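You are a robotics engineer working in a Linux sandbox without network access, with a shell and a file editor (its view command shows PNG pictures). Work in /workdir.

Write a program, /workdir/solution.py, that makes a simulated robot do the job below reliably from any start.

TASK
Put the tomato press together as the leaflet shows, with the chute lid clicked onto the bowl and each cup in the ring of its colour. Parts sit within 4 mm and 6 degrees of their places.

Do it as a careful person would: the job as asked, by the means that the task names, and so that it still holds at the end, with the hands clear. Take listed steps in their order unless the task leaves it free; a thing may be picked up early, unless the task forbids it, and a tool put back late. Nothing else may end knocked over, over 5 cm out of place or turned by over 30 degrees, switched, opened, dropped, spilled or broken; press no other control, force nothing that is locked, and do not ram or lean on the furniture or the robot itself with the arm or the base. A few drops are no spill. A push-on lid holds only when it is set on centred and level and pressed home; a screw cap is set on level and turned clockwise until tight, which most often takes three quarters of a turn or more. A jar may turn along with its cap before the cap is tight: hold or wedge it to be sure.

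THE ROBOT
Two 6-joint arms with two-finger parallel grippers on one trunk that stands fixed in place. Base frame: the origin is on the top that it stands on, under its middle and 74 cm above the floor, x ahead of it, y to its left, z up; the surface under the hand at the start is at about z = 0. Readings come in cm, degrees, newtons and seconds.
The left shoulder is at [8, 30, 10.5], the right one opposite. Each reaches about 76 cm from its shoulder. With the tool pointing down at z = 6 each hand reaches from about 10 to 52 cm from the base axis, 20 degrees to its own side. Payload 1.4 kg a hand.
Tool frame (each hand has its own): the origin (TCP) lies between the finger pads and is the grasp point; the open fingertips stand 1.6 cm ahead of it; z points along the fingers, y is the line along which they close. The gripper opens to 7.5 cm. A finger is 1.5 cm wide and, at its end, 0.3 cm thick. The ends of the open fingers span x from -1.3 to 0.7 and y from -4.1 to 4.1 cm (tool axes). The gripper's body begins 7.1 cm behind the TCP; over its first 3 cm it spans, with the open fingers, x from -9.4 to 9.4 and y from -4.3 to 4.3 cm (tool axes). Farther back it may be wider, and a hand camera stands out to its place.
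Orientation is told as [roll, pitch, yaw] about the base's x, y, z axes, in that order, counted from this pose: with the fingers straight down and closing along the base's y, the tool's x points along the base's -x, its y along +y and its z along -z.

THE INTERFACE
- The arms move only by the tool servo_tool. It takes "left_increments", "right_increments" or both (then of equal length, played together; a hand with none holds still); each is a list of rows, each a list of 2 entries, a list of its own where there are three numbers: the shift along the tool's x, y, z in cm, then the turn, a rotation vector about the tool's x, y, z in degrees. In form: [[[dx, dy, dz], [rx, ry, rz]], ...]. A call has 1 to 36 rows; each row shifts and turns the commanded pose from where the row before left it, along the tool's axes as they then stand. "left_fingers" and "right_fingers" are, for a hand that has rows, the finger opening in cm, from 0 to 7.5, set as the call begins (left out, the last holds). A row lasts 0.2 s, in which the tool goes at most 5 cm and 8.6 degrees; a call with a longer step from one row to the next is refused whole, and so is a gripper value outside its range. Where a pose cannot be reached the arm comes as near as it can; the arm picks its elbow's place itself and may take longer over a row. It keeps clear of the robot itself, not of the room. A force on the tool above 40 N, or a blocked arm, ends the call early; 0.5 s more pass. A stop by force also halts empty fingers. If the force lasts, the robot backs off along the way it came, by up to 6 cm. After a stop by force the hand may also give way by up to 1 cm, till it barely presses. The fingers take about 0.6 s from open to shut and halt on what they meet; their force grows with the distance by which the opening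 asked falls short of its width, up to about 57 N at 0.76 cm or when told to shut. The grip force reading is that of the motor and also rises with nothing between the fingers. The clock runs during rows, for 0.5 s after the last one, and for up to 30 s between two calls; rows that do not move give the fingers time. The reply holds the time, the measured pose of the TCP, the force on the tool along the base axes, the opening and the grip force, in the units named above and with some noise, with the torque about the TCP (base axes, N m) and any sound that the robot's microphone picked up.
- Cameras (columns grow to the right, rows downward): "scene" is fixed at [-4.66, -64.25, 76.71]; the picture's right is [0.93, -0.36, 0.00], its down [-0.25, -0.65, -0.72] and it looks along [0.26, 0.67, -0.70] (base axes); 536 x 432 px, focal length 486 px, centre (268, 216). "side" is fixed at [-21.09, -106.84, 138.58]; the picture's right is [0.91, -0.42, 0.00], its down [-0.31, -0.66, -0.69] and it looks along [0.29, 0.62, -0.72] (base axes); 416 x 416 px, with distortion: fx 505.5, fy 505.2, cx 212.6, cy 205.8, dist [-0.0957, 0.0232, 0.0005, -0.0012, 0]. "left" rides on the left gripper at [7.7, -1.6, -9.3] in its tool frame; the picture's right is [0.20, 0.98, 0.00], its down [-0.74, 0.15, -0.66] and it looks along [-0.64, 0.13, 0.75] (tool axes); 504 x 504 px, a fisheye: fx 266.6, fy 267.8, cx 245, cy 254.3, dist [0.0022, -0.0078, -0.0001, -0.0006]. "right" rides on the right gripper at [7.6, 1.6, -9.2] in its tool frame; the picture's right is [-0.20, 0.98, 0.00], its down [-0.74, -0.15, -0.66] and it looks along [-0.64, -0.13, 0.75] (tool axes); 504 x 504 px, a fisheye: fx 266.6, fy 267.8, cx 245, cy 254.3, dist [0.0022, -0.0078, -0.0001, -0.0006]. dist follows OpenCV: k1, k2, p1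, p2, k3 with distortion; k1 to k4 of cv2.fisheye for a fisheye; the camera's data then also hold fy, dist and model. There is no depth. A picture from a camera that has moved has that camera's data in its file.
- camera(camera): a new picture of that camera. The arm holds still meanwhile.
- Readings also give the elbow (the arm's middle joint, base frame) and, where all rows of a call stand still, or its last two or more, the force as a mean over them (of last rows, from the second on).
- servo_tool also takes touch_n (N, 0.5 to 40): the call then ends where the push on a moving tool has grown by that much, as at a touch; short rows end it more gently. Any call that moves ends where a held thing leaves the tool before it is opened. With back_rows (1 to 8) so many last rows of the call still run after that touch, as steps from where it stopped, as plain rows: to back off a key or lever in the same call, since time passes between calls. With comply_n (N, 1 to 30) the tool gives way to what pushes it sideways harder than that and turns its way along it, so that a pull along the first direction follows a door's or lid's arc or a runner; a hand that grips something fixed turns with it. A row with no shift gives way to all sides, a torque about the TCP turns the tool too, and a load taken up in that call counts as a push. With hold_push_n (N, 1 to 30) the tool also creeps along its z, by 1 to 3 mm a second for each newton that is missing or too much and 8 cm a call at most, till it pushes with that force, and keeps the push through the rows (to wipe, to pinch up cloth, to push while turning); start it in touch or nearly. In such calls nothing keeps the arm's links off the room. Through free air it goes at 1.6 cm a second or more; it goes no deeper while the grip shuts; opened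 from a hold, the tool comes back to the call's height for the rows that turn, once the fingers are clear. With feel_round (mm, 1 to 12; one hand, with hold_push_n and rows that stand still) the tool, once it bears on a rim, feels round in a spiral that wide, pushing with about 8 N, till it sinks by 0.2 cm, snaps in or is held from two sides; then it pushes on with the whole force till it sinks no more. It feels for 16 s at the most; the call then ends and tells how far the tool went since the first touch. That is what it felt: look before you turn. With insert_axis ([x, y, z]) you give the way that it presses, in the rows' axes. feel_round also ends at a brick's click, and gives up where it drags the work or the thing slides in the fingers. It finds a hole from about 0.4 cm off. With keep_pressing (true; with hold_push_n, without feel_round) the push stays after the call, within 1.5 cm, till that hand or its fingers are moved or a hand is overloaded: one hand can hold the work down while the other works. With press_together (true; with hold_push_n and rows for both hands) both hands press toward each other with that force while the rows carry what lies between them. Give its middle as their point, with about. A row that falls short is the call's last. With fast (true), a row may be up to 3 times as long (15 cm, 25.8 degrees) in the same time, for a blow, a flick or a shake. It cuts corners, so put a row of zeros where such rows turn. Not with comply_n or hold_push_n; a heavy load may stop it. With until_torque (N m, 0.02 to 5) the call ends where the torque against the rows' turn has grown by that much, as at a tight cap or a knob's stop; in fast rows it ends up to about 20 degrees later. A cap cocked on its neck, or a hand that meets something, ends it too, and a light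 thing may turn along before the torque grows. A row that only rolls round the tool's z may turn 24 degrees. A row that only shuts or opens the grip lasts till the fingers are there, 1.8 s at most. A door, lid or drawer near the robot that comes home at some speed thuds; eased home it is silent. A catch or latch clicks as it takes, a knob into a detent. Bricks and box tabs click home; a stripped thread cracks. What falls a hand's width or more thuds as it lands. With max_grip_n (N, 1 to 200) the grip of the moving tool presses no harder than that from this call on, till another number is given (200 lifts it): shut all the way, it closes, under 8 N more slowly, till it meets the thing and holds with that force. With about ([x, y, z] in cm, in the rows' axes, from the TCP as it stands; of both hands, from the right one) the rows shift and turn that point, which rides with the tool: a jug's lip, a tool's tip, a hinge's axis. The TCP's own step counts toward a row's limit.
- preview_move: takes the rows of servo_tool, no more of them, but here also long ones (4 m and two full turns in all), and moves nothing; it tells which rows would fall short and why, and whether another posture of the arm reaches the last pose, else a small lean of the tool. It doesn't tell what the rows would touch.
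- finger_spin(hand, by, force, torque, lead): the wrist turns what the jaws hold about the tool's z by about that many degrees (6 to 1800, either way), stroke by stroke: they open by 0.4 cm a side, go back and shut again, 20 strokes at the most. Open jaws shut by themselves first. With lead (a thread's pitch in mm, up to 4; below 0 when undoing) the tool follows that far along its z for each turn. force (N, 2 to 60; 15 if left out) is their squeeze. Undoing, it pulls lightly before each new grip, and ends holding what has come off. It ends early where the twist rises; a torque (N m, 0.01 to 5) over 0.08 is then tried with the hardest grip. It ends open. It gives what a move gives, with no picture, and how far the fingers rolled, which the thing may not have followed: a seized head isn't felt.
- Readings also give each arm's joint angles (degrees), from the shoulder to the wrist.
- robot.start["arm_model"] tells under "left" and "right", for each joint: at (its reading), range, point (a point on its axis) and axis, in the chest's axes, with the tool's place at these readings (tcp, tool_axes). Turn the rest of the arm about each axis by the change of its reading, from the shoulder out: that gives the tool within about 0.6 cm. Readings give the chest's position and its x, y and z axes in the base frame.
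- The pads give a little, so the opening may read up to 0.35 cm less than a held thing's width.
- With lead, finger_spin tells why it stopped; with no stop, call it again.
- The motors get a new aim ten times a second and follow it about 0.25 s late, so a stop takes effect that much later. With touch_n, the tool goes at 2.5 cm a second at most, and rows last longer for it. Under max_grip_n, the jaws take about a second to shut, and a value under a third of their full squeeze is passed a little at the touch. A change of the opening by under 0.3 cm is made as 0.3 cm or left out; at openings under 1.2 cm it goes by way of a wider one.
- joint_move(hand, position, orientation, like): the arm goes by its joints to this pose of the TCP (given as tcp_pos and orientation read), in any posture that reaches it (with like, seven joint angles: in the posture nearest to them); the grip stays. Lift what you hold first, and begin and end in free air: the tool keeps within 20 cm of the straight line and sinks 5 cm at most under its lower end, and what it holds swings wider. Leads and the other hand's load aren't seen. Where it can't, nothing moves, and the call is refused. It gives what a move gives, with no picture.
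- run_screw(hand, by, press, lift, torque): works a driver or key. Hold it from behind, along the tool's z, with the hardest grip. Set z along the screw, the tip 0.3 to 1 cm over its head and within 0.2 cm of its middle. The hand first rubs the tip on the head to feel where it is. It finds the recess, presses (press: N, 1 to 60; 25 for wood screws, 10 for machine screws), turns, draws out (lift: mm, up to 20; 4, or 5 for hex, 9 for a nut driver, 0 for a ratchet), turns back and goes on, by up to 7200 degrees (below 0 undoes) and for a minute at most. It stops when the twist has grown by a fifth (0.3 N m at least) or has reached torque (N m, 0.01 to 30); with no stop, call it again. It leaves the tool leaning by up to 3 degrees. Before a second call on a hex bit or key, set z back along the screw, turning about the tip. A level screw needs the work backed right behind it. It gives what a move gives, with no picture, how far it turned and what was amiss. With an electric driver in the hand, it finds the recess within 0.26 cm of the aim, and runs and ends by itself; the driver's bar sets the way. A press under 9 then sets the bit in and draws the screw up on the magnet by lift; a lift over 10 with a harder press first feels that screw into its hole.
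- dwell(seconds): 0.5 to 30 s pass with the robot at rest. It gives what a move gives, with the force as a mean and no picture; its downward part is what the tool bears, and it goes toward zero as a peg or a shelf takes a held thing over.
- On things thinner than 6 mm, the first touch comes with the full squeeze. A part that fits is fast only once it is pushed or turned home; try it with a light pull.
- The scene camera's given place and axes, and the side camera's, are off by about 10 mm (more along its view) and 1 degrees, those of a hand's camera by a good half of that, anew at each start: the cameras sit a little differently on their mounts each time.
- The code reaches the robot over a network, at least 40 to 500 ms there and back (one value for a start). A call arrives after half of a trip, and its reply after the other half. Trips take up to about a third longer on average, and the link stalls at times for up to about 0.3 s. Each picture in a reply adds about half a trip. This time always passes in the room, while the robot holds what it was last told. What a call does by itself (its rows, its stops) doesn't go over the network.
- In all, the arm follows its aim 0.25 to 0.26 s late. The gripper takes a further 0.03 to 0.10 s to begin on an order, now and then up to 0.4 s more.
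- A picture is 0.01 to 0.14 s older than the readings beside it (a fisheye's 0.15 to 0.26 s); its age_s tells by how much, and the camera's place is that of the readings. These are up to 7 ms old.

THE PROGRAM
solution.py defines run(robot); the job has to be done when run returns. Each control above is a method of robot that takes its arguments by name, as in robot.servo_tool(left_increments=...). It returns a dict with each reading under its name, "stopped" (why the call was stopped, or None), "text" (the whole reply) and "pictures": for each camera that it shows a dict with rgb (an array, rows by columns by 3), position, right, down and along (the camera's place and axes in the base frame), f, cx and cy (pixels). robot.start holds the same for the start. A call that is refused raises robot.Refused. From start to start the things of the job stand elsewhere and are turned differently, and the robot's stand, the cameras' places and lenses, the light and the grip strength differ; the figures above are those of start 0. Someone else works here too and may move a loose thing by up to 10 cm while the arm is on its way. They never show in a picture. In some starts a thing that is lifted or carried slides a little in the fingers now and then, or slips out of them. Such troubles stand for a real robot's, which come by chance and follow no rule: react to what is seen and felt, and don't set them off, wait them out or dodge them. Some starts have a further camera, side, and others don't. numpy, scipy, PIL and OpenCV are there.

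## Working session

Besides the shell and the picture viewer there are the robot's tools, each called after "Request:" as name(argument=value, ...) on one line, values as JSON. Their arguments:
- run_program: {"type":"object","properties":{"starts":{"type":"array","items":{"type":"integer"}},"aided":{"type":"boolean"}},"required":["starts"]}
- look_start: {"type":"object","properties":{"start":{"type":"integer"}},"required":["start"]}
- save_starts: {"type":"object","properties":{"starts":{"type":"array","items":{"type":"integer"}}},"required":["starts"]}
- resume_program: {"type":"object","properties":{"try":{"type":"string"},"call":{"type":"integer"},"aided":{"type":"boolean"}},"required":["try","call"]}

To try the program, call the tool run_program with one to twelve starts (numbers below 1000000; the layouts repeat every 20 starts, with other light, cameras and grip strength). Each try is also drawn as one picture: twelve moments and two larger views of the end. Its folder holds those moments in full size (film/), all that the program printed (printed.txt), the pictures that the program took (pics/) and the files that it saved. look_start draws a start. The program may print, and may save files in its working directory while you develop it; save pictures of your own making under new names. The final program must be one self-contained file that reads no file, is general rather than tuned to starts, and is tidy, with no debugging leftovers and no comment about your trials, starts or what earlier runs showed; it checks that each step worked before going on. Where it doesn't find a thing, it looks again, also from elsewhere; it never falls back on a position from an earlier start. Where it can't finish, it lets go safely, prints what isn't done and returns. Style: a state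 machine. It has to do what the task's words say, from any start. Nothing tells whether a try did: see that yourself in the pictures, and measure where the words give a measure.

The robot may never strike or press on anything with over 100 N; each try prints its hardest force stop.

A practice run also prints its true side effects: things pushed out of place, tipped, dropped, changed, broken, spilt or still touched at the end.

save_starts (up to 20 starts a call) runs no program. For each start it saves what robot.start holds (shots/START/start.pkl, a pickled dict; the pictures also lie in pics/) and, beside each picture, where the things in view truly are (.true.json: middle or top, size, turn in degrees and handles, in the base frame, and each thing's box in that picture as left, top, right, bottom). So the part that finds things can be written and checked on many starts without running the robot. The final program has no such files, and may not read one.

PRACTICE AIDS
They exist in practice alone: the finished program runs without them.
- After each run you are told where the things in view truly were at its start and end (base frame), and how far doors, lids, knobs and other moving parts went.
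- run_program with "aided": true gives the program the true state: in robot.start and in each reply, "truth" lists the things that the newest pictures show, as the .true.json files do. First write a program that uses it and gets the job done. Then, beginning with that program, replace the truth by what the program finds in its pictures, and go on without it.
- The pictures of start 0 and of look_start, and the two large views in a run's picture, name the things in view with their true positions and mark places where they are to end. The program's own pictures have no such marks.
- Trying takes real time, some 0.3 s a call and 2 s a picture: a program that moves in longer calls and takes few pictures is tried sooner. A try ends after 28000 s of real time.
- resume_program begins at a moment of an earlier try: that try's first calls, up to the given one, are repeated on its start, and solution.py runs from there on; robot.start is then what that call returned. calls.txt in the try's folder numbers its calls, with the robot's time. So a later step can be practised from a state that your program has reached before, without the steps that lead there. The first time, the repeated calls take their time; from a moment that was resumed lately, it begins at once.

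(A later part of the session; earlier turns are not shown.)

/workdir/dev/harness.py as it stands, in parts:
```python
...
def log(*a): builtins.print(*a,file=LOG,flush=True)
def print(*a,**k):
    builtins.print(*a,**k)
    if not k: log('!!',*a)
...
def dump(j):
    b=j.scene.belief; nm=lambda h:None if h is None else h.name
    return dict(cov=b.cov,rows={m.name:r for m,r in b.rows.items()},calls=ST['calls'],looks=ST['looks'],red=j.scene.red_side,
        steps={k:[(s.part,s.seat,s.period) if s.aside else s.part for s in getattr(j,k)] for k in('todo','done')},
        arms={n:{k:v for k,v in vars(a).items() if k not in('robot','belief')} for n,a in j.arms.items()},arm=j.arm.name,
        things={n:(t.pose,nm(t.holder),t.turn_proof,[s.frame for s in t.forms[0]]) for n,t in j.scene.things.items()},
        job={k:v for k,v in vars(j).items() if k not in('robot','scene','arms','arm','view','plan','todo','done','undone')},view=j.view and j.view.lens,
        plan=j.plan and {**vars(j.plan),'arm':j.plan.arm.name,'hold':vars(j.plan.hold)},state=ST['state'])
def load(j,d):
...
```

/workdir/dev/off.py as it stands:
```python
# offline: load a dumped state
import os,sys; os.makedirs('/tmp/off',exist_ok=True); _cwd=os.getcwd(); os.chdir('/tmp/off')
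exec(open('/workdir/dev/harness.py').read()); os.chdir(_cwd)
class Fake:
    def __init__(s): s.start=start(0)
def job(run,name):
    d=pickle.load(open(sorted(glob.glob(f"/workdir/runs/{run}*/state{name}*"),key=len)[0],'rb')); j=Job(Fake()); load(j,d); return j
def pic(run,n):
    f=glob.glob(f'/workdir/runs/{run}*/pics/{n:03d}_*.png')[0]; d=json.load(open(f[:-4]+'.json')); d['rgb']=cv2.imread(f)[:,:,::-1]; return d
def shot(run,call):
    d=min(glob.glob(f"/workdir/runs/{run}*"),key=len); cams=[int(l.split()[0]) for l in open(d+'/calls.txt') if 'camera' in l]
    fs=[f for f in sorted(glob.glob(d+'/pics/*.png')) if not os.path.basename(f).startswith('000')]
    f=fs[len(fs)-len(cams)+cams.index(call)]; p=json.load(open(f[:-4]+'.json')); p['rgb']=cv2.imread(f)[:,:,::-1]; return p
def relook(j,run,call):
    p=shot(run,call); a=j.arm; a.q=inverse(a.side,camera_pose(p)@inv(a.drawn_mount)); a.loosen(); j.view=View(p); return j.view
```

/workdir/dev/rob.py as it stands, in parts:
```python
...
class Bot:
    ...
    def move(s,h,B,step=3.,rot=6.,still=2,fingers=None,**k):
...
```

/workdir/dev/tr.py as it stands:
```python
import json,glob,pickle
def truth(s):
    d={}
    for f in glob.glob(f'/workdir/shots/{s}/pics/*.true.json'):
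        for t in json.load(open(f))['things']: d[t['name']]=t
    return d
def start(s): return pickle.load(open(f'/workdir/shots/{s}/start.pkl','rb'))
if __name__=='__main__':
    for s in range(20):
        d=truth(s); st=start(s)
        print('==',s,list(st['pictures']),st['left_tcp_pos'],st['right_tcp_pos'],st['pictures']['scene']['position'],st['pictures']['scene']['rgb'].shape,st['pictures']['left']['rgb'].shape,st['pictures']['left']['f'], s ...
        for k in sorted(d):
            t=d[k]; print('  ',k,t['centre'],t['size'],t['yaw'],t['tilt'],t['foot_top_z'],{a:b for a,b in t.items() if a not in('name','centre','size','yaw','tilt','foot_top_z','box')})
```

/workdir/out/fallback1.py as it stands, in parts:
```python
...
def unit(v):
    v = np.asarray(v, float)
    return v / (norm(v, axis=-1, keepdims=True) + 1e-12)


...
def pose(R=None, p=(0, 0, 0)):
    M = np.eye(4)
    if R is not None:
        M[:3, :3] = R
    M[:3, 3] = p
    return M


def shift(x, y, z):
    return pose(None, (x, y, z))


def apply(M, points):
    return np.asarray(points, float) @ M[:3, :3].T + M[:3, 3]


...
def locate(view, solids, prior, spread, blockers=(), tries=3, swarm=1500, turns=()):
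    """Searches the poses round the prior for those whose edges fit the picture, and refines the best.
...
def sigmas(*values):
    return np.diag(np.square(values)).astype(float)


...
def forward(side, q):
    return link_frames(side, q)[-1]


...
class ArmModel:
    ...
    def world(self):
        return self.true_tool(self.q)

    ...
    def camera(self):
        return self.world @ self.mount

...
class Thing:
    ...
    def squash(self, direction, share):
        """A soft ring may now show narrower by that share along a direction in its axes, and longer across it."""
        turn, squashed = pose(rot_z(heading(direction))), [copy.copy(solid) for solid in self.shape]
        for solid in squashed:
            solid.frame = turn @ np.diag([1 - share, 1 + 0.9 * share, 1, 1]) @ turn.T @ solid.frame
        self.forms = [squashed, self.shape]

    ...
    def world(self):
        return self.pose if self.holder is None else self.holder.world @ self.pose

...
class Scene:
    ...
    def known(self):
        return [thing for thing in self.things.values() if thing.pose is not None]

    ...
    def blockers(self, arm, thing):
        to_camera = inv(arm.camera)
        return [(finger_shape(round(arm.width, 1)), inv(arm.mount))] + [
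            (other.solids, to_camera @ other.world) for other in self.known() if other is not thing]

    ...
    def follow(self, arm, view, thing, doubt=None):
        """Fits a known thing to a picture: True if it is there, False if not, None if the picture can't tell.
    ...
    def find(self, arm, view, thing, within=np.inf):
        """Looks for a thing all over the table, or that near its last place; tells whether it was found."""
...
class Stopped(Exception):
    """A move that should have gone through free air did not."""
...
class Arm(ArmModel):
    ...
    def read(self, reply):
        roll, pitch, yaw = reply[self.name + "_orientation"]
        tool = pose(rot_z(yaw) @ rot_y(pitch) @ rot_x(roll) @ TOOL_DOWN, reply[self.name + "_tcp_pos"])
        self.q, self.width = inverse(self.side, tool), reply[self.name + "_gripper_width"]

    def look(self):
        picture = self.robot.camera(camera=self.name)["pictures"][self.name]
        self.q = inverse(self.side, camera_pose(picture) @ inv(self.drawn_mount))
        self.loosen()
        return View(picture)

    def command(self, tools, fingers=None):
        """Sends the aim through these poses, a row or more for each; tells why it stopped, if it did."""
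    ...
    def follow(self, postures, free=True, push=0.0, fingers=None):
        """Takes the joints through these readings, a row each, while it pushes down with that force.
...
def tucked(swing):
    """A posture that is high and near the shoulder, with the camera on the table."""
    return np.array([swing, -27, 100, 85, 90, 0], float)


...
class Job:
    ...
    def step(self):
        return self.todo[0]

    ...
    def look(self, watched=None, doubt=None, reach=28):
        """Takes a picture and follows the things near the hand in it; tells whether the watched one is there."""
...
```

```bash
cd /workdir/dev && cat > t16.py <<'E'
from off import *
import re
np.set_printoptions(precision=2,suppress=True,linewidth=170)
for d in sorted(glob.glob('/workdir/runs/01[45]*')):
    run=os.path.basename(d); L=open(d+'/log.txt').read()
    m=re.search(r'enter #(\d+) seal \d+s\n(?:    move.*\n)+  look\d+#(\d+).*\n.*\n(.*)',L)
    if not m: continue
    c=int(m.group(1)); w=re.findall(r' w ([\d.]+)',m.group(0))
    dd=pickle.load(open(f'{d}/state{c:03d}_enter.pkl','rb')); j=Job(Fake()); load(j,dd)
    v=relook(j,run,int(m.group(2))); t=j.part; a=j.arm; S=j.scene; a.width=float(w[-1])
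    for o in S.known():
        if o.name in('base','bowl'): S.follow(a,v,o)
    ideal=inv(j.plan.grip); out=[]; tr=np.array([float(x) for x in m.group(3).split()[1:4]])
    for share in (0,.02,.04,.055):
        t.squash(ideal[1,:3],share); form=t.forms[0]
        M=inv(a.mount)@t.pose
        f=locate(v,form,M,sigmas(.3,.3,.25,3,3,.1),S.blockers(a,t))
        E=apply(inv(S.base.world)@a.camera@f.pose,[0,0,.6])-tr
        R=(inv(S.base.world)@a.world)[:3,:3]; fw=R@unit(np.cross(ideal[:3,2],[0,1,0]))
        out.append(f'{f.score:.2f} {E@fw:5.2f} {E@R[:,1]:5.2f} {E[2]:5.2f}')
    print(run[2:],w[-1],' | '.join(out),flush=True)
E
python t16.py
```

```text
4_start0 4.24 0.78 -0.09  0.00 -0.06 | 0.76  0.09 -0.03  0.07 | 0.77  0.25 -0.06  0.19 | 0.76  0.38 -0.09  0.29
4_start1 4.32 0.73  0.03 -0.02 -0.16 | 0.74  0.21 -0.03 -0.04 | 0.72  0.40 -0.06  0.09 | 0.72  0.53 -0.08  0.19
4_start10 4.29 0.80  0.02  0.00 -0.08 | 0.82  0.19  0.03  0.03 | 0.81  0.34  0.05  0.14 | 0.81  0.47  0.07  0.22
4_start16 4.32 0.81 -0.05 -0.01 -0.08 | 0.79  0.15  0.02  0.05 | 0.79  0.36  0.05  0.19 | 0.78  0.51  0.06  0.28
4_start3 4.17 0.85  0.02  0.00 -0.08 | 0.84  0.15 -0.01  0.01 | 0.83  0.33 -0.04  0.13 | 0.81  0.44 -0.05  0.21
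4_start4 4.3 0.76 -0.03 -0.01 -0.10 | 0.74  0.09 -0.03 -0.00 | 0.71  0.23 -0.06  0.11 | 0.70  0.33 -0.09  0.20
4_start5 4.34 0.82 -0.02  0.01 -0.05 | 0.80  0.15 -0.02  0.08 | 0.78  0.32 -0.05  0.20 | 0.76  0.44 -0.08  0.29
4_start7 4.32 0.76 -0.20 -0.02 -0.18 | 0.75  0.05 -0.05 -0.01 | 0.74  0.24 -0.09  0.11 | 0.73  0.40 -0.11  0.21
5_start11 4.34 0.79 -0.01 -0.01 -0.04 | 0.79  0.17 -0.03  0.11 | 0.77  0.35 -0.05  0.27 | 0.77  0.47 -0.06  0.37
5_start12 4.33 0.80 -0.03  0.02 -0.11 | 0.79  0.11 -0.01  0.01 | 0.79  0.28 -0.03  0.15 | 0.77  0.42 -0.06  0.26
5_start13 4.26 0.73 -0.15  0.09 -0.16 | 0.70  0.03  0.06 -0.05 | 0.66  0.25  0.04  0.07 | 0.65  0.39  0.02  0.16
5_start14 4.34 0.81 -0.02 -0.01 -0.14 | 0.81  0.14  0.01 -0.03 | 0.81  0.33  0.04  0.10 | 0.80  0.45  0.06  0.20
5_start15 4.32 0.76 -0.01 -0.05 -0.02 | 0.78  0.17 -0.08  0.11 | 0.76  0.36 -0.11  0.25 | 0.75  0.49 -0.13  0.34
5_start17 4.3 0.79 -0.01 -0.11 -0.03 | 0.79  0.19 -0.13  0.10 | 0.78  0.37 -0.15  0.23 | 0.78  0.49 -0.16  0.32
5_start18 4.28 0.78  0.03  0.05 -0.13 | 0.76  0.22  0.02  0.01 | 0.77  0.39 -0.01  0.13 | 0.77  0.52 -0.03  0.23
5_start19 4.22 0.80  0.00 -0.01 -0.10 | 0.79  0.19 -0.03  0.02 | 0.78  0.38 -0.06  0.15 | 0.80  0.51 -0.07  0.23
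5_start25 4.32 0.73 -0.03  0.00 -0.09 | 0.75  0.16 -0.03  0.04 | 0.73  0.34 -0.05  0.16 | 0.73  0.47 -0.07  0.25
5_start6 4.23 0.81 -0.05 -0.05 -0.13 | 0.80  0.09 -0.07 -0.02 | 0.77  0.23 -0.10  0.11 | 0.75  0.34 -0.11  0.19
5_start8 4.33 0.64 -0.16 -0.01 -0.10 | 0.62 -0.00 -0.02 -0.01 | 0.61  0.19 -0.04  0.10 | 0.59  0.32 -0.06  0.17
5_start9 4.29 0.77 -0.13 -0.01 -0.14 | 0.77  0.04 -0.03 -0.02 | 0.77  0.22 -0.06  0.11 | 0.76  0.37 -0.08  0.21
```

```bash
cd /workdir && sed -n '455,482p' runs/014_start5/log.txt | cut -c1-170; sed -n '114,137p' runs/015_start6/log.txt | cut -c1-170; for a in "015_start18 95 103" "015_start19 85 92"; do set -- $a; sed -n "$2,$3p" runs/$1/calls.txt | tr '\n' ';'; echo; done; grep -h "move#8[6-9] \|move#90 " runs/015_start19/log.txt;  grep -h "move#9[6-9] \|move#10[01] " runs/015_start18/log.txt
```

```text
  plan left tilt 40 drop 0.3 cost 8.3
grasp #238 pusher 701s
    move#239 l n4 err 0.07 -0.08 0.16 dq 0.3 F [1.1, -0.8, 2.0] w 4.59
  look62#240 l True pusher 0.83/126 d0.09 a0.2
     truth -27.77 -10.18 4.40 [0.4, 8.3] tilt 0 yaw 0.0 | est -27.71 -10.33 4.35 yaw -44
    move#241 l n3 err -0.07 -0.12 -0.10 dq 0.2 F [-0.1, -1.0, 1.7] w 4.59
    move#242 l n6 err -0.08 0.07 0.01 dq 0.4 F [-0.6, 0.2, 2.2] w 4.59 push 0
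    fingers 0.00 -> 2.49 54.7
    move#244 l n5 err 0.01 -0.03 0.04 dq 0.3 F [0.3, -0.3, -3.2] w 2.49
  look63#245 l True pusher 0.85/114 d0.19 a0.6
     inhand -0.05 -0.02 0.03 0.44 0.34 -0.15 | off seat 25.79 -14.48 -17.15 tilt 1.5 yaw 86.8
     truth -27.77 -10.18 6.30 [2.3, 10.3] tilt 1 yaw 0.0 | est -27.71 -10.44 6.37 yaw -44
carry #245 pusher 712s
    ## servo_tool {} stopped in row 13 (left hand): the held thing left the tool; the commanded pose is now the measured one
!! pusher: the arm was stopped: stopped in row 13 (left hand): the held thing left the tool; the commanded pose is now the measured one
recover #246 pusher 716s
    move#247 l n4 err 0.16 -0.02 0.11 dq 0.3 F [-3.1, 0.2, -2.6] w 0.0 push 0
  look64#248 l False pusher 0.21/118 d0.06 a0.2 MISS
     inhand -0.05 -0.02 0.03 0.44 0.34 -0.15 | off seat 23.37 -10.00 -11.36 tilt 15.6 yaw 57.5
     truth -25.56 -18.76 2.70 [-1.1, 6.4] tilt 102 yaw 0.0 | est -23.59 -10.71 12.03 yaw -73
lost #248 pusher 719s
    fingers 4.56 -> 4.56 0.1
    find pusher False 
  look65#250 l None pusher 0.14/111 d0.94 a0.0 MISS
     truth -25.56 -18.76 2.70 [-1.1, 6.4] tilt 102 yaw 0.0 | est -22.78 -11.40 4.24 yaw -73
!! pusher: it isn't in the fingers
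seek #250 pusher 722s
    find pusher False 
    move#63 l n6 err -0.09 -0.02 -0.30 dq 1.0 F [3.1, 4.0, -0.3] w 2.38 push 0
    move#64 l n2 err -0.06 -0.11 -0.24 dq 0.7 F [-5.1, -6.5, -2.5] w 2.38
    move#65 l n2 err 0.00 0.06 0.06 dq 0.2 F [-4.1, -5.7, -2.2] w 2.38
    fingers 0.00 -> 0.32 58.0
    move#67 l n5 err 0.03 -0.11 -0.07 dq 0.1 F [-2.8, -3.8, -4.7] w 0.32
  look15#68 l True bowl 0.77/257 d0.34 a1.6; cage 0.59/181 d0.07 a0.1
     inhand -0.07 -0.22 -0.08 -0.90 -1.09 -2.79 | off seat -37.02 3.70 -7.66 tilt 1.6 yaw -0.5
     truth -37.21 3.10 5.60 [2.2, 8.9] tilt 2 yaw -1.0 | est -37.09 3.31 5.35 yaw -1
carry #68 bowl 444s
    ## servo_tool {} stopped in row 8 (left hand): the held thing left the tool; the commanded pose is now the measured one
!! bowl: the arm was stopped: stopped in row 8 (left hand): the held thing left the tool; the commanded pose is now the measured one
recover #69 bowl 450s
    move#70 l n4 err 0.19 0.14 0.64 dq 0.8 F [-4.5, -6.1, -5.5] w 0.0 push 0
  look16#71 l False bowl 0.13/251 d0.06 a0.2 MISS
     inhand -0.07 -0.22 -0.08 -0.90 -1.09 -2.79 | off seat -35.47 2.52 7.18 tilt 15.9 yaw 0.5
     truth -39.44 5.28 3.80 [0.2, 7.4] tilt 4 yaw 1.0 | est -34.90 1.46 19.98 yaw 1
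lost #71 bowl 457s
    fingers 2.40 -> 2.42 0.1
    find bowl True 40.98 57.37 0.45
  look17#73 l None bowl 0.12/163 d0.43 a0.2 MISS; bowl 0.84/187 d0.41 a2.1
     truth -39.44 5.28 3.80 [0.2, 7.4] tilt 4 yaw 1.0 | est -39.20 4.86 3.56 yaw 1
!! bowl: it isn't in the fingers
seek #73 bowl 466s
    find bowl True 40.87 57.35 0.40
95 241.0 s servo_tool;96 242.6 s servo_tool;97 243.6 s servo_tool;98 245.3 s servo_tool;99 245.4 s camera;100 255.6 s servo_tool;101 257.0 s servo_tool;102 257.1 s camera;103 259.7 s servo_tool;
85 232.6 s servo_tool;86 234.2 s servo_tool;87 235.9 s servo_tool;88 237.7 s servo_tool;89 237.8 s camera;90 247.9 s servo_tool;91 248.0 s camera;92 250.7 s servo_tool;
    move#86 l n4 err 0.01 -0.03 0.00 dq 0.4 F [0.5, 0.1, 2.3] w 5.54 push 0
    move#88 l n5 err -0.18 0.01 0.02 dq 0.6 F [-0.5, 0.2, -1.7] w 4.18
    move#90 l n34 err -0.03 -0.33 -0.10 dq 0.5 F [-5.1, 3.2, -3.7] w 4.16
    move#96 l n4 err 0.08 0.02 0.04 dq 0.1 F [0.5, -0.5, 3.8] w 5.59 push 0
    move#98 l n5 err 0.13 0.04 -0.13 dq 0.5 F [-0.7, 0.6, -3.1] w 4.19
    move#101 l n39 err 0.73 0.43 0.13 dq 1.8 F [-0.9, 1.0, 1.2] w 4.19
```

```bash
cd /workdir && cat src/b_shapes.py; cat dev/sv.py | head -40; cat dev/lib.py | head -40; cat dev/ed.py
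```

```text
# ---------------------------------------------------------------- solids and their visible edges

EDGE_STEP = 0.35
CREASE = math.cos(math.radians(35))


class Lathe:
    """A solid of revolution; its (r, z) profile runs anticlockwise and is closed."""

    def __init__(self, profile, frame=None, soft=(), hard=(), drawn=True):
        self.frame = np.eye(4) if frame is None else frame
        self.drawn = drawn
        self.a = np.array(profile, float)
        self.b = np.roll(self.a, -1, 0)
        along = unit(self.b - self.a)
        self.normal = np.c_[along[:, 1], -along[:, 0]]
        before = np.roll(self.normal, 1, 0)
        sharp = (before * self.normal).sum(1) < CREASE
        sharp[list(soft)], sharp[list(hard)] = False, True
        convex = before[:, 0] * self.normal[:, 1] - before[:, 1] * self.normal[:, 0] > 0
        counts = [int(2 * np.pi * r / EDGE_STEP) + 8 if r > 0 else 0 for r in self.a[:, 0]]
        k = np.repeat(np.arange(len(counts)), counts)
        t = np.concatenate([np.arange(n) * 2 * np.pi / max(n, 1) for n in counts])
        self.rim_points, self.rim_tangents = self.revolve(self.a[k], t), self.revolve([[1, 0]], t + np.pi / 2)
        self.rim_faces = self.revolve(before[k], t), self.revolve(self.normal[k], t)
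        self.rim_sharp, self.rim_convex = sharp[k], convex[k]
        lengths = norm(self.b - self.a, axis=1)
        counts = [int(d / EDGE_STEP) + 1 if n[0] > 0.05 else 0 for d, n in zip(lengths, self.normal)]
        k = np.repeat(np.arange(len(counts)), counts)
        s = np.concatenate([(np.arange(n) + 0.5) / max(n, 1) for n in counts])[:, None]
        self.side = (1 - s) * self.a[k] + s * self.b[k]
        self.side_normal, self.side_along = self.normal[k], along[k]
        low, high = self.a[:, 1].min(), self.a[:, 1].max()
        self.middle = np.array([0, 0, (low + high) / 2])
        self.reach = math.hypot(self.a[:, 0].max(), (high - low) / 2)

    @staticmethod
    def revolve(rz, t):
        rz = np.asarray(rz, float)
        return np.c_[rz[:, 0] * np.cos(t), rz[:, 0] * np.sin(t), rz[:, 1] * np.ones_like(t)]

    def edges(self, eye):
        """Points, tangents, outward normals, which are edges, and which of those are outlines."""
        to_eye = eye - self.rim_points
        f0, f1 = ((n * to_eye).sum(1) > 0 for n in self.rim_faces)
        outline = (f0 != f1) & self.rim_convex
        out = [(self.rim_points, self.rim_tangents, unit(self.rim_faces[0] + self.rim_faces[1]),
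                outline | (f0 & f1 & self.rim_sharp), outline)]
        n, p = self.side_normal, self.side
        c = (p[:, 0] - n[:, 1] * (eye[2] - p[:, 1]) / n[:, 0]) / (math.hypot(eye[0], eye[1]) + 1e-9)
        for sign in (-1, 1):
            t = math.atan2(eye[1], eye[0]) + sign * np.arccos(np.clip(c, -1, 1))
            there = np.abs(c) < 1
            out.append((self.revolve(p, t), self.revolve(self.side_along, t), self.revolve(n, t), there, there))
        return [np.concatenate(x) for x in zip(*out)]

    def hit(self, eye, d):
        """Least t at which the rays eye + t d meet the solid."""
        keep = (self.a[:, 0] > 0) | (self.b[:, 0] > 0)
        a, b, n = self.a[keep], self.b[keep], self.normal[keep]
        nr2 = n[:, 0] ** 2
        g0, g1 = (n * a).sum(1) - n[:, 1] * eye[2], -n[:, 1] * d[:, 2:]
        dd, de, ee = (d[:, :2] ** 2).sum(1)[:, None], (d[:, :2] @ eye[:2])[:, None], eye[:2] @ eye[:2]
        A, B, C = nr2 * dd - g1 * g1, nr2 * de - g0 * g1, nr2 * ee - g0 * g0
        disc = np.where(nr2 < 1e-9, 0, B * B - A * C)
        root, span = np.sqrt(np.maximum(disc, 0)), b - a
        best = np.full(len(d), np.inf)
        for sign in (-1, 1):
            t = (-B + sign * root) / (A + 1e-14)
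            r = np.sqrt(np.maximum(ee + t * (2 * de + t * dd), 0)) - a[:, 0]
            z = eye[2] + t * d[:, 2:] - a[:, 1]
            s = (r * span[:, 0] + z * span[:, 1]) / (span ** 2).sum(1)
            on = (disc >= 0) & (t > 0) & (s >= 0) & (s <= 1) & (np.abs(r * n[:, 0] + z * n[:, 1]) < 1e-3)
            best = np.minimum(best, np.where(on, t, np.inf).min(1))
        return best

    def distance(self, points):
        """How far the points lie outside the solid."""
        r, z = np.hypot(points[:, :1], points[:, 1:2]) - self.a[:, 0], points[:, 2:] - self.a[:, 1]
        dr, dz = (self.b - self.a).T
        s = np.clip((r * dr + z * dz) / (dr * dr + dz * dz), 0, 1)
        off = np.hypot(r - s * dr, z - s * dz)[:, self.a[:, 0] + self.b[:, 0] > 0].min(1)
        crossings = (((z > 0) != (z > dz)) & (r < dr * z / (dz + 1e-12))).sum(1)
        return np.where(crossings % 2, -off, off)

    def skin(self, step):
        """Points on the surface, about step apart, and their normals."""
        points, normals = [], []
        for a, b, n in zip(self.a, self.b, self.normal):
            m = int(norm(b - a) / step) + 1
            for s in (np.arange(m) + 0.5) / m:
                p = (1 - s) * a + s * b
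                if p[0] > 0:
                    t = np.linspace(0, 2 * np.pi, int(2 * np.pi * p[0] / step) + 3, endpoint=False)
                    points.append(self.revolve([p], t))
                    normals.append(self.revolve([n], t))
        return np.concatenate(points), np.concatenate(normals)


class Hull:
    """The convex solid round some corners."""

    def __init__(self, corners, drawn=True):
        self.frame, self.drawn = np.eye(4), drawn
        v = np.array(corners, float)
        hull = ConvexHull(v)
        eq = hull.equations
        self.facets, self.facet_normals = v[hull.simplices], eq[:, :3]
        self.planes = np.unique(eq.round(6), axis=0)
        lines = {}
        for f, (tri, near) in enumerate(zip(hull.simplices, hull.neighbors)):
            for k, g in enumerate(near):
                if eq[f, :3] @ eq[g, :3] < 0.99999:
                    lines[tuple(sorted(np.delete(tri, k)))] = (f, g)
        rows = []
        for (i, j), (f, g) in sorted(lines.items()):
            m = int(norm(v[j] - v[i]) / EDGE_STEP) + 1
            rows += [np.r_[v[i] + (v[j] - v[i]) * (k + 0.5) / m, unit(v[j] - v[i]), eq[f, :3], eq[g, :3]]
                     for k in range(m)]
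        self.points, self.tangents, self.n0, self.n1 = np.split(np.array(rows), 4, axis=1)
        self.middle = (v.min(0) + v.max(0)) / 2
        self.reach = norm(v - self.middle, axis=1).max()

    def keep_edges(self, which):
        self.points, self.tangents, self.n0, self.n1 = (v[which] for v in (self.points, self.tangents, self.n0, self.n1))

    def edges(self, eye):
        f0, f1 = ((n * (eye - self.points)).sum(1) > 0 for n in (self.n0, self.n1))
        sharp = (self.n0 * self.n1).sum(1) < CREASE
        return self.points, self.tangents, unit(self.n0 + self.n1), (f0 != f1) | (f0 & f1 & sharp), f0 != f1

    def hit(self, eye, d):
        rate = d @ self.planes[:, :3].T + 1e-12
        t = -(self.planes[:, :3] @ eye + self.planes[:, 3]) / rate
        enter, leave = np.where(rate < 0, t, -np.inf).max(1), np.where(rate > 0, t, np.inf).min(1)
        return np.where((enter < leave) & (enter > 0), enter, np.inf)

    def distance(self, points):
        return (points @ self.planes[:, :3].T + self.planes[:, 3]).max(1)

    def skin(self, step):
        sides = self.facets[:, 1:] - self.facets[:, :1]
        areas = norm(np.cross(sides[:, 0], sides[:, 1]), axis=1) / 2
        rng, count = np.random.default_rng(0), int(areas.sum() / step ** 2) + 4
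        k = rng.choice(len(areas), count, p=areas / areas.sum())
        return np.einsum("ni,nij->nj", rng.dirichlet(np.ones(3), count), self.facets[k]), self.facet_normals[k]


class Rib:
    """A round bar with flat ends, along a line of closely set points."""

    def __init__(self, line, radius):
        self.frame, self.drawn = np.eye(4), True
        self.line, self.radius, self.along = line, radius, unit(np.gradient(line, axis=0))
        self.middle = line.mean(0)
        self.reach = norm(line - self.middle, axis=1).max() + radius
        circle = Lathe.revolve([[1, 0]], np.linspace(0, 2 * np.pi, 12, endpoint=False))
        self.end_faces = np.repeat([-self.along[0], self.along[-1]], len(circle), 0)
        self.end_sides = np.concatenate([circle @ turn_onto(UP, a).T for a in self.along[[0, -1]]])
        self.end_points = np.repeat(line[[0, -1]], len(circle), 0) + radius * self.end_sides

    def edges(self, eye):
        side, there = unit(np.cross(self.along, eye - self.line)), np.ones(len(self.line), bool)
        out = [(self.line + self.radius * normals, self.along, normals, there, there) for normals in (side, -side)]
        f0, f1 = ((n * (eye - self.end_points)).sum(1) > 0 for n in (self.end_sides, self.end_faces))
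        out.append((self.end_points, np.cross(self.end_faces, self.end_sides), unit(self.end_sides + self.end_faces),
                    f0 | f1, f0 != f1))
        return [np.concatenate(x) for x in zip(*out)]

    def hit(self, eye, d):
        centres = self.line[1:-1] - eye
        dd, dc = (d * d).sum(1)[:, None], d @ centres.T
        disc = dc * dc - dd * ((centres ** 2).sum(1) - self.radius ** 2)
        return np.where(disc > 0, (dc - np.sqrt(np.abs(disc))) / dd, np.inf).min(1)

    def distance(self, points):
        return norm(points[:, None] - self.line[::2], axis=2).min(1) - self.radius

    def skin(self, step):
        line = self.line[::max(1, int(step / EDGE_STEP))]
        normals = unit(line * [1, 1, 0])
        return line + self.radius * normals, normals


def helix(profile, first, last, count=56):
    """Points that wind up an (r, z) profile from one angle to another."""
    radii, heights = np.transpose(profile)
    z, t = np.linspace(heights[0], heights[-1], count), np.radians(np.linspace(first, last, count))
    r = np.interp(z, heights, radii)
    return np.c_[r * np.cos(t), r * np.sin(t), z]


def disc(radius, frame):
    """A circle drawn on a level face."""
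    return Lathe([(0, 0), (radius, 0), (radius, 0.01), (0, 0.01)], frame, soft=(1,))


def box(x, y, z, frame=None, drawn=True):
    corners = [(a, b, c) for a in x for b in y for c in z]
    return Hull(corners if frame is None else apply(frame, corners), drawn)


def prism(corners, z):
    return Hull([(x, y, h) for x, y in corners for h in z])


def rounded(x, y, radius, steps):
    """The corners of a rectangle of these half sizes whose own corners are rounded."""
    return [(sx * (x - radius) + radius * math.cos(a), sy * (y - radius) + radius * math.sin(a))
            for k, (sx, sy) in enumerate([(1, 1), (-1, 1), (-1, -1), (1, -1)])
            for a in np.radians(np.linspace(90 * k, 90 * k + 90, steps + 1))]


def distance_to(solids, M, points, far):
    """How far the points lie outside the solids that stand at pose M, up to far."""
    best = np.full(len(points), far, float)
    for solid in solids:
        local = apply(inv(M @ solid.frame), points)
        near = ((local - solid.middle) ** 2).sum(1) < (solid.reach + far) ** 2
        if near.any():
            best[near] = np.minimum(best[near], solid.distance(local[near]))
    return best


def skin_of(solids, step):
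    skins = [(solid.frame, *solid.skin(step)) for solid in solids]
    return (np.concatenate([apply(F, p) for F, p, _ in skins]),
            np.concatenate([n @ F[:3, :3].T for F, _, n in skins]))


def first_hit(solids, M, eye, d):
    """Least t at which rays eye + t d meet the solids that stand at pose M."""
    best = np.full(len(d), np.inf)
    for solid in solids:
        F = inv(M @ solid.frame)
        e, v = apply(F, eye), d @ F[:3, :3].T
        near = norm(np.cross(solid.middle - e, v), axis=1) < solid.reach * norm(v, axis=1)
        if near.any():
            best[near] = np.minimum(best[near], solid.hit(e, v[near]))
    return best


def all_edges(solids, eye):
    out = []
    for solid in solids:
        if solid.drawn:
            F = solid.frame
            p, t, n, there, outline = solid.edges(apply(inv(F), eye))
            out.append((apply(F, p), t @ F[:3, :3].T, n @ F[:3, :3].T, there, outline))
    return [np.concatenate(x) for x in zip(*out)]
# truth-initialised tracking on the survey snaps: colour statistics, scores
from lib import *
NAMES={'base':'tomato press base','green cup':'green skin cup','red cup':'red sauce cup','bowl':'press bowl','seal':'shaft seal','cage':'wiper cage','sieve':'sieve basket','auger':'press auger','lid':'chute lid','funnel':'feed funnel','pusher':'tomato pusher','white tray':'white drying tray','green tray':'green drying tray','leaflet':'press leaflet'}
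def tpose(n,t):
    M=pose(rot_z(t['yaw']),[*t['centre'][:2],t['foot_top_z'][0]])
    return M@shift(0,{'base':3.0,'bowl':.45}.get(n,0),0)
SV=(0,2,6,8,10,12,13,14,16,17,18,19)
def snaps(s): return [pickle.load(open(f'/workdir/runs/006_start{s}/snap00{i}_sur.pkl','rb')) for i in (3,4,5,2,1,6)]
import sys,glob,pickle,time,json,os
sys.path.insert(0,'/workdir/dev')
for _f in sorted(glob.glob('/workdir/src/*.py')): exec(compile(open(_f).read(),_f,'exec'))
from tr import truth,start
np.set_printoptions(precision=2,suppress=True,linewidth=170)
def grid(ims,n):
    ims=list(ims)
    while len(ims)%n: ims.append(np.zeros_like(ims[0]))
    return np.vstack([np.hstack(ims[i:i+n]) for i in range(0,len(ims),n)])
def crop(view,pix,size=400,text='',box=None,gamma=.75):
    P=np.concatenate([p for p in pix if len(p)]) if box is None else np.array(box)
    c=(P.min(0)+P.max(0))/2; r=max((P.max(0)-P.min(0)).max()/2+12,25); s=size/2/r
    A=np.array([[s,0,size/2-s*c[0]],[0,s,size/2-s*c[1]]])
    im=cv2.warpAffine((255*(view.rgb[:,:,::-1]/255.)**gamma).astype(np.uint8),A,(size,size),flags=cv2.INTER_CUBIC)
    for p,col in zip(pix,[(255,0,255),(0,255,255),(255,255,0),(0,255,0)]*9):
        for u in p: cv2.circle(im,tuple(np.rint((A@[*u,1])*8).astype(int)),7,col,-1,cv2.LINE_AA,3)
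    cv2.putText(im,text,(3,14),0,.45,(0,0,0),3); cv2.putText(im,text,(3,14),0,.45,(0,255,255),1)
    return im
def sub(p,*pairs):
    p='/workdir/'+p; s=open(p).read()
    for a,b in zip(pairs[::2],pairs[1::2]):
        assert s.count(a)==1,(p,a,s.count(a)); s=s.replace(a,b)
    open(p,'w').write(s)
def cut(p,a,b,new):
    p='/workdir/'+p; s=open(p).read(); assert s.count(a)==1,(a,s.count(a)); i=s.index(a); k=s.index(b,i) if b else len(s); open(p,'w').write(s[:i]+new+s[k:])
```

```bash
cd /workdir/dev && cat > drop.py <<'E'
# dev: lets a part go early in its carry
RNG=np.random.default_rng(int(abs(time.time()*1000))%10**6)
_fol=Arm.follow
def follow(s,postures,*a,**k):
    if ST.get('drop') and ST['state']=='carry':
        h=ST.pop('drop'); P=np.array(postures); z=forward(s.side,P)[:,2,3]-forward(s.side,s.q)[2,3]
        n=max(int(np.argmax(z>min(h,z.max()-.5))),2)
        _fol(s,P[:n]); _fol(s,P[n:n+3],fingers=min(s.width+2.5,7.5)); log('DROPPED from',round(z[n]+2,1))
        s.command([s.aim]*4,0.0 if ST['dropped']!='seal' else 4.2)
        raise Stopped('the held thing left the tool')
    return _fol(s,postures,*a,**k)
Arm.follow=follow
_grasp=Job.grasp; ONCE=set()
def grasp(j):
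    r=_grasp(j)
    if r.__name__=='carry' and j.step.part not in ONCE and j.step.part in CFG.get('drop',[j.step.part]) and RNG.random()<CFG.get('chance',1):
        ST['drop']=RNG.uniform(2,11); ST['dropped']=j.step.part
    ONCE.add(j.step.part)
    return r
Job.grasp=grasp
if CFG.get('stat'):
    _ls=leaflet_steps
    def leaflet_steps(side):
        S=_ls(side); Z={'base':0,'bowl':9.9,'lid':15.3}
        return [dataclasses.replace(s,host='base',seat=shift(0,0,Z[s.host])@s.seat) for s in S]
    def recover(j):
        p=j.part; a=j.arm; n=NAMES[p.name]; x,y=p.world[:2,3]; a.weight=0
        j.scene.put(p,None,pose(None,(x,y,.3)),STANDING); ST['state']='stat'
        j.go(tucked(a.q[0])); p.pose=None; ST['truth'].pop(n,None); j.look(reach=60); t=ST['truth'].get(n)
        ST['state']='stat'; d=dump(j); d['truth']=t; d['part']=p.name; d['near']=(x,y); pickle.dump(d,open(f'fell_{p.name.replace(" ","")}.pkl','wb'))
        f=j.scene.find(a,j.view,p)
        builtins.print(p.name,t and (round(math.hypot(t['centre'][0]-x,t['centre'][1]-y)),t['tilt'],t['foot_top_z'][0]),f,end='; ')
        j.todo.pop(0); j.setbacks=0; j.shunned=[]
        return j.choose
    Job.recover=recover
    Job.setback=lambda j,w,s:(log('!!',w),s)[1]
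    def give_up(j): j.todo.pop(0); return j.choose
    Job.give_up=give_up
E
echo '{"extra":"/workdir/dev/drop.py","stat":1}' > cfg.json
```

```text
(no output)
```

Request:
run_program(starts=[0,2,7,11,12,13], aided=true)

```text
start 0: the program ran to its end; ended at 504 s after 179 calls; force stops 0; side effects: none; picture: runs/017_start0/film.png
truly, at the start (base frame, cm): tomato press base middle [33.2, 8.8, 7.5], turned -86.0 degrees; green skin cup middle [21.4, -11.8, 3.9], turned 87.0 degrees; red sauce cup middle [24.9, -22.2, 3.9], turned -86.0 degrees; press bowl middle [37.2, 46.3, 3.5], turned -86.0 degrees; shaft seal middle [23.4, 28.2, 1.0], turned -86.0 degrees; wiper cage middle [38.1, 30.5, 3.6], turned 17.0 degrees; sieve basket middle [19.8, 45.9, 4.2], turned -115.0 degrees; press auger middle [22.9, -34.3, 4.1], turned -12.0 degrees; feed funnel middle [40.6, -29.0, 2.2], turned -86.0 degrees; tomato pusher middle [20.9, 35.2, 4.4], turned 107.0 degrees; chute lid middle [36.8, -15.9, 4.7], turned 91.0 degrees; white drying tray middle [33.3, -21.7, 0.6], turned -86.0 degrees; green drying tray middle [31.5, 38.7, 0.6], turned -86.0 degrees; press leaflet middle [60.4, 10.5, 13.3], turned -86.0 degrees
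truly, at the end (base frame, cm): tomato press base middle [33.2, 8.8, 7.5], turned -86.0 degrees; green skin cup middle [20.8, -10.0, 4.5], turned 82.0 degrees; red sauce cup middle [25.3, -22.0, 3.9], turned -83.0 degrees; press bowl middle [36.8, 46.1, 3.5], turned -89.0 degrees; shaft seal middle [24.0, 27.0, 1.0], turned -104.0 degrees; wiper cage middle [38.5, 25.6, 4.2], turned 5.0 degrees; sieve basket middle [18.9, 42.8, 4.7], turned -150.0 degrees; press auger middle [29.5, -31.0, 4.1], turned -4.0 degrees; feed funnel middle [41.4, -26.2, 2.2], turned -75.0 degrees; tomato pusher middle [26.2, 33.6, 2.8], turned 50.0 degrees; chute lid middle [36.3, -15.3, 4.7], turned 91.0 degrees; white drying tray middle [33.3, -21.7, 0.6], turned -86.0 degrees; green drying tray middle [31.5, 38.7, 0.6], turned -86.0 degrees
red cup (0, 0, 0.4) True; green cup (6, 15, -0.1) False; bowl (1, 0, 0.4) True; seal (1, 0, 0.4) True; cage (7, 8, 0.3) False; sieve (1, 9, 0.0) False; auger (0, 0, 0.4) True; lid (3, 0, 0.4) True; funnel (5, 0, 0.4) True; pusher (12, 82, -0.9) False; The press is put together.

start 2: the program ran to its end; ended at 407 s after 158 calls; force stops 0; side effects: none; picture: runs/017_start2/film.png
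truly, at the start (base frame, cm): tomato press base middle [33.2, -1.2, 7.5], turned -86.0 degrees; green skin cup middle [27.8, -20.4, 3.9], turned 24.0 degrees; red sauce cup middle [25.0, -31.8, 3.9], turned -92.0 degrees; press bowl middle [37.6, 35.9, 3.5], turned -86.0 degrees; shaft seal middle [28.7, 18.8, 1.0], turned 92.0 degrees; wiper cage middle [39.4, 20.4, 3.6], turned -86.0 degrees; sieve basket middle [21.1, 39.3, 4.2], turned -156.0 degrees; press auger middle [27.6, -42.5, 4.1], turned 72.0 degrees; feed funnel middle [42.5, -44.1, 2.2], turned 13.0 degrees; tomato pusher middle [19.9, 18.9, 4.4], turned -151.0 degrees; chute lid middle [40.6, -25.0, 4.7], turned -92.0 degrees; white drying tray middle [33.5, -32.1, 0.6], turned -92.0 degrees; green drying tray middle [31.9, 28.3, 0.6], turned -86.0 degrees; press leaflet middle [60.1, -0.1, 13.3], turned -90.0 degrees
truly, at the end (base frame, cm): tomato press base middle [33.2, -1.2, 7.5], turned -86.0 degrees; green skin cup middle [27.6, -14.4, 4.2], turned 39.0 degrees; red sauce cup middle [24.6, -31.5, 3.9], turned -91.0 degrees; press bowl middle [35.9, 35.2, 3.5], turned -87.0 degrees; shaft seal middle [26.8, 19.8, 1.0], turned 76.0 degrees; wiper cage middle [39.5, 18.5, 4.0], turned -87.0 degrees; sieve basket middle [18.9, 34.3, 4.7], turned 141.0 degrees; press auger middle [29.2, -42.7, 4.1], turned 73.0 degrees; feed funnel middle [43.2, -27.6, 2.4], turned 147.0 degrees; tomato pusher middle [29.1, 15.2, 4.4], turned -162.0 degrees; chute lid middle [40.1, -18.4, 5.3], turned -78.0 degrees; green drying tray middle [31.9, 28.3, 0.6], turned -86.0 degrees; white drying tray middle [33.5, -32.1, 0.6], turned -92.0 degrees
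red cup (1, 0, 0.4) True; green cup (4, 19, -0.6) False; bowl (3, 0, 0.4) True; seal (1, 0, 0.4) True; cage (5, 5, 0.4) False; sieve (2, 10, -0.1) False; auger (1, 0, 0.4) True; lid (7, 7, 0.2) False; funnel (5, 5, 0.0) True; pusher (7, 0, 0.4) True; The press is put together.

start 7: the program ran to its end; ended at 535 s after 171 calls; force stops 0; side effects: none; picture: runs/017_start7/film.png
truly, at the start (base frame, cm): tomato press base middle [33.2, 8.8, 7.5], turned -86.0 degrees; green skin cup middle [25.9, -10.5, 3.9], turned 139.0 degrees; red sauce cup middle [25.7, -22.3, 3.9], turned -85.0 degrees; press bowl middle [37.6, 45.9, 3.5], turned -86.0 degrees; shaft seal middle [29.7, 34.4, 1.0], turned -93.0 degrees; wiper cage middle [39.4, 30.4, 3.6], turned -86.0 degrees; sieve basket middle [20.3, 49.3, 4.2], turned -2.0 degrees; press auger middle [23.3, -31.8, 4.1], turned -171.0 degrees; feed funnel middle [41.7, -28.7, 2.2], turned -85.0 degrees; tomato pusher middle [21.9, 37.6, 4.4], turned -37.0 degrees; chute lid middle [40.4, -13.6, 4.7], turned -85.0 degrees; white drying tray middle [34.2, -21.6, 0.6], turned -85.0 degrees; green drying tray middle [31.9, 38.3, 0.6], turned -86.0 degrees; press leaflet middle [60.4, 10.5, 13.3], turned -86.0 degrees
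truly, at the end (base frame, cm): tomato press base middle [26.6, 6.0, 7.5], turned -84.0 degrees; green skin cup middle [21.8, -3.3, 4.8], turned 136.0 degrees; red sauce cup middle [24.5, -19.1, 3.7], turned -17.0 degrees; press bowl middle [36.7, 45.6, 3.5], turned -90.0 degrees; shaft seal middle [29.7, 34.3, 1.0], turned -93.0 degrees; wiper cage middle [38.8, 30.5, 3.6], turned -90.0 degrees; sieve basket middle [19.0, 46.0, 4.7], turned -20.0 degrees; press auger middle [27.1, -28.2, 4.1], turned -169.0 degrees; feed funnel middle [43.0, -22.2, 2.2], turned -86.0 degrees; tomato pusher middle [27.3, 29.4, 4.4], turned -69.0 degrees; chute lid middle [34.3, -15.0, 4.7], turned -81.0 degrees; green drying tray middle [31.9, 38.3, 0.6], turned -86.0 degrees; white drying tray middle [34.2, -21.6, 0.6], turned -85.0 degrees; press leaflet middle [60.4, 10.5, 13.3], turned -86.0 degrees
red cup (10, 87, -1.1) False; green cup (4, 0, 1.3) True; bowl (2, 0, 0.4) True; seal (0, 0, 0.4) True; cage (3, 0, 0.4) True; sieve (1, 9, 0.0) False; auger (6, 0, 0.4) False; lid (2, 0, 0.4) False; funnel (4, 0, 0.4) False; pusher (5, 0, 0.4) True; The press is put together.

start 11: the program ran to its end; ended at 493 s after 168 calls; force stops 0; side effects: none; picture: runs/017_start11/film.png
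truly, at the start (base frame, cm): tomato press base middle [31.8, 8.9, 7.5], turned -88.0 degrees; green skin cup middle [24.1, -12.7, 3.9], turned -88.0 degrees; red sauce cup middle [24.5, -22.7, 3.9], turned -88.0 degrees; press bowl middle [37.3, 46.1, 3.5], turned -88.0 degrees; shaft seal middle [27.8, 28.1, 1.0], turned -178.0 degrees; wiper cage middle [38.7, 30.5, 3.6], turned -88.0 degrees; sieve basket middle [22.3, 47.2, 4.2], turned -88.0 degrees; press auger middle [28.4, -34.7, 4.1], turned 31.0 degrees; feed funnel middle [43.5, -33.2, 2.2], turned -50.0 degrees; tomato pusher middle [20.3, 36.7, 4.4], turned 81.0 degrees; chute lid middle [39.5, -14.7, 4.7], turned -88.0 degrees; white drying tray middle [33.0, -22.3, 0.6], turned -88.0 degrees; green drying tray middle [31.4, 38.7, 0.6], turned -88.0 degrees; press leaflet middle [60.6, 4.1, 13.3], turned -86.0 degrees
truly, at the end (base frame, cm): tomato press base middle [31.8, 8.9, 7.5], turned -88.0 degrees; green skin cup middle [22.6, -10.1, 4.3], turned -85.0 degrees; red sauce cup middle [25.6, -20.3, 3.9], turned -100.0 degrees; press bowl middle [35.6, 45.1, 3.5], turned -93.0 degrees; shaft seal middle [27.4, 27.7, 1.0], turned 171.0 degrees; wiper cage middle [40.7, 22.5, 4.4], turned -109.0 degrees; sieve basket middle [24.5, 41.8, 4.9], turned -117.0 degrees; press auger middle [31.2, -32.2, 4.1], turned 33.0 degrees; feed funnel middle [46.8, -12.5, 3.0], turned -67.0 degrees; tomato pusher middle [29.9, 34.0, 2.8], turned 42.0 degrees; chute lid middle [36.8, -11.2, 5.1], turned -88.0 degrees; white drying tray middle [33.0, -22.3, 0.6], turned -88.0 degrees; green drying tray middle [31.4, 38.7, 0.6], turned -88.0 degrees
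red cup (7, 0, 0.4) True; green cup (3, 9, 0.3) True; bowl (2, 0, 0.4) True; seal (1, 0, 0.4) True; cage (6, 1, 1.1) True; sieve (5, 64, -1.5) False; auger (5, 0, 0.4) True; lid (2, 5, 0.4) False; funnel (7, 0, 1.2) False; pusher (11, 82, -0.4) False; The press is put together.

start 12: the program ran to its end; ended at 830 s after 303 calls; force stops 0; side effects: none; picture: runs/017_start12/film.png
truly, at the start (base frame, cm): tomato press base middle [27.0, 18.9, 7.5], turned -87.0 degrees; green skin cup middle [29.2, -3.6, 3.9], turned -137.0 degrees; red sauce cup middle [31.8, -15.5, 3.9], turned -77.0 degrees; press bowl middle [37.6, 55.9, 3.5], turned -86.0 degrees; shaft seal middle [23.9, 40.0, 1.0], turned 170.0 degrees; wiper cage middle [35.4, 40.8, 3.6], turned -23.0 degrees; sieve basket middle [22.6, 56.5, 4.2], turned -86.0 degrees; press auger middle [29.5, -24.5, 4.1], turned -82.0 degrees; feed funnel middle [46.2, -23.6, 2.2], turned -5.0 degrees; tomato pusher middle [21.1, 47.5, 4.4], turned -78.0 degrees; chute lid middle [42.6, -7.3, 4.7], turned 5.0 degrees; white drying tray middle [36.6, -13.4, 0.6], turned -82.0 degrees; press leaflet middle [60.4, 20.6, 13.3], turned -86.0 degrees; green drying tray middle [31.9, 48.3, 0.6], turned -86.0 degrees
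truly, at the end (base frame, cm): tomato press base middle [27.0, 18.9, 7.5], turned -87.0 degrees; green skin cup middle [23.7, -8.7, 3.6], turned -4.0 degrees; red sauce cup middle [31.5, -15.5, 3.9], turned -81.0 degrees; press bowl middle [38.7, 50.4, 3.5], turned -89.0 degrees; shaft seal middle [30.2, 19.2, 11.6], turned 55.0 degrees; wiper cage middle [36.1, 41.2, 5.4], turned 9.0 degrees; sieve basket middle [28.3, 50.2, 4.2], turned -159.0 degrees; press auger middle [33.2, -28.7, 2.7], turned 11.0 degrees; feed funnel middle [48.8, -19.2, 2.2], turned -7.0 degrees; tomato pusher middle [23.6, 32.8, 3.1], turned -17.0 degrees; chute lid middle [42.1, -1.0, 5.1], turned 10.0 degrees; green drying tray middle [31.9, 48.3, 0.6], turned -86.0 degrees; white drying tray middle [36.6, -13.4, 0.6], turned -82.0 degrees; press leaflet middle [60.4, 20.6, 13.3], turned -86.0 degrees
red cup (0, 0, 0.4) True; green cup (12, 87, -0.3) False; bowl (9, 0, 0.4) True; The seal was not found.
The seal was not found.
cage (7, 7, 0.1) False; sieve (20, 81, -1.8) False; auger (19, 121, -2.3) False; lid (6, 5, 0.4) False; funnel (4, 0, 0.4) True; pusher (9, 77, -0.5) True; The press is put together.

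start 13: the program ran to its end; ended at 997 s after 365 calls; force stops 0; side effects: none; picture: runs/017_start13/film.png
truly, at the start (base frame, cm): tomato press base middle [32.0, 8.5, 7.5], turned -87.0 degrees; green skin cup middle [24.1, -13.2, 3.9], turned -81.0 degrees; red sauce cup middle [25.7, -23.1, 3.9], turned -81.0 degrees; press bowl middle [36.4, 48.3, 3.5], turned -87.0 degrees; shaft seal middle [22.4, 30.3, 1.0], turned -87.0 degrees; wiper cage middle [33.2, 30.8, 3.6], turned -123.0 degrees; sieve basket middle [21.0, 52.0, 4.2], turned -2.0 degrees; press auger middle [25.1, -35.5, 4.1], turned -171.0 degrees; feed funnel middle [38.6, -28.3, 2.2], turned -65.0 degrees; tomato pusher middle [20.3, 37.6, 4.4], turned 137.0 degrees; chute lid middle [39.7, -13.4, 4.7], turned -81.0 degrees; white drying tray middle [34.1, -21.8, 0.6], turned -81.0 degrees; green drying tray middle [30.7, 40.8, 0.6], turned -87.0 degrees; press leaflet middle [60.1, 15.8, 13.3], turned -90.0 degrees
truly, at the end (base frame, cm): tomato press base middle [32.0, 8.5, 7.5], turned -87.0 degrees; green skin cup middle [25.9, 2.4, 4.0], turned -75.0 degrees; red sauce cup middle [24.9, -23.1, 3.9], turned -90.0 degrees; press bowl middle [34.8, 47.0, 3.5], turned -89.0 degrees; shaft seal middle [37.4, 30.5, 1.0], turned -55.0 degrees; wiper cage middle [35.1, 8.5, 13.2], turned -87.0 degrees; sieve basket middle [19.8, 49.9, 4.2], turned -13.0 degrees; press auger middle [28.2, -30.7, 2.8], turned 88.0 degrees; feed funnel middle [41.1, -31.0, 2.8], turned -70.0 degrees; tomato pusher middle [22.0, 37.0, 4.4], turned 136.0 degrees; chute lid middle [43.0, -22.1, 4.7], turned -61.0 degrees; green drying tray middle [30.7, 40.8, 0.6], turned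 -87.0 degrees; white drying tray middle [34.1, -21.8, 0.6], turned -81.0 degrees
red cup (0, 0, 0.4) True; green cup (8, 0, 0.5) True; bowl (2, 0, 0.4) True; seal (2, 0, 0.4) True; seal (20, 18, 20.6) False; sieve (3, 0, 0.4) True; auger (15, 117, -2.0) False; lid (1, 0, 0.4) False; The funnel was not found.
pusher (5, 0, 0.4) False; The press is put together.
```

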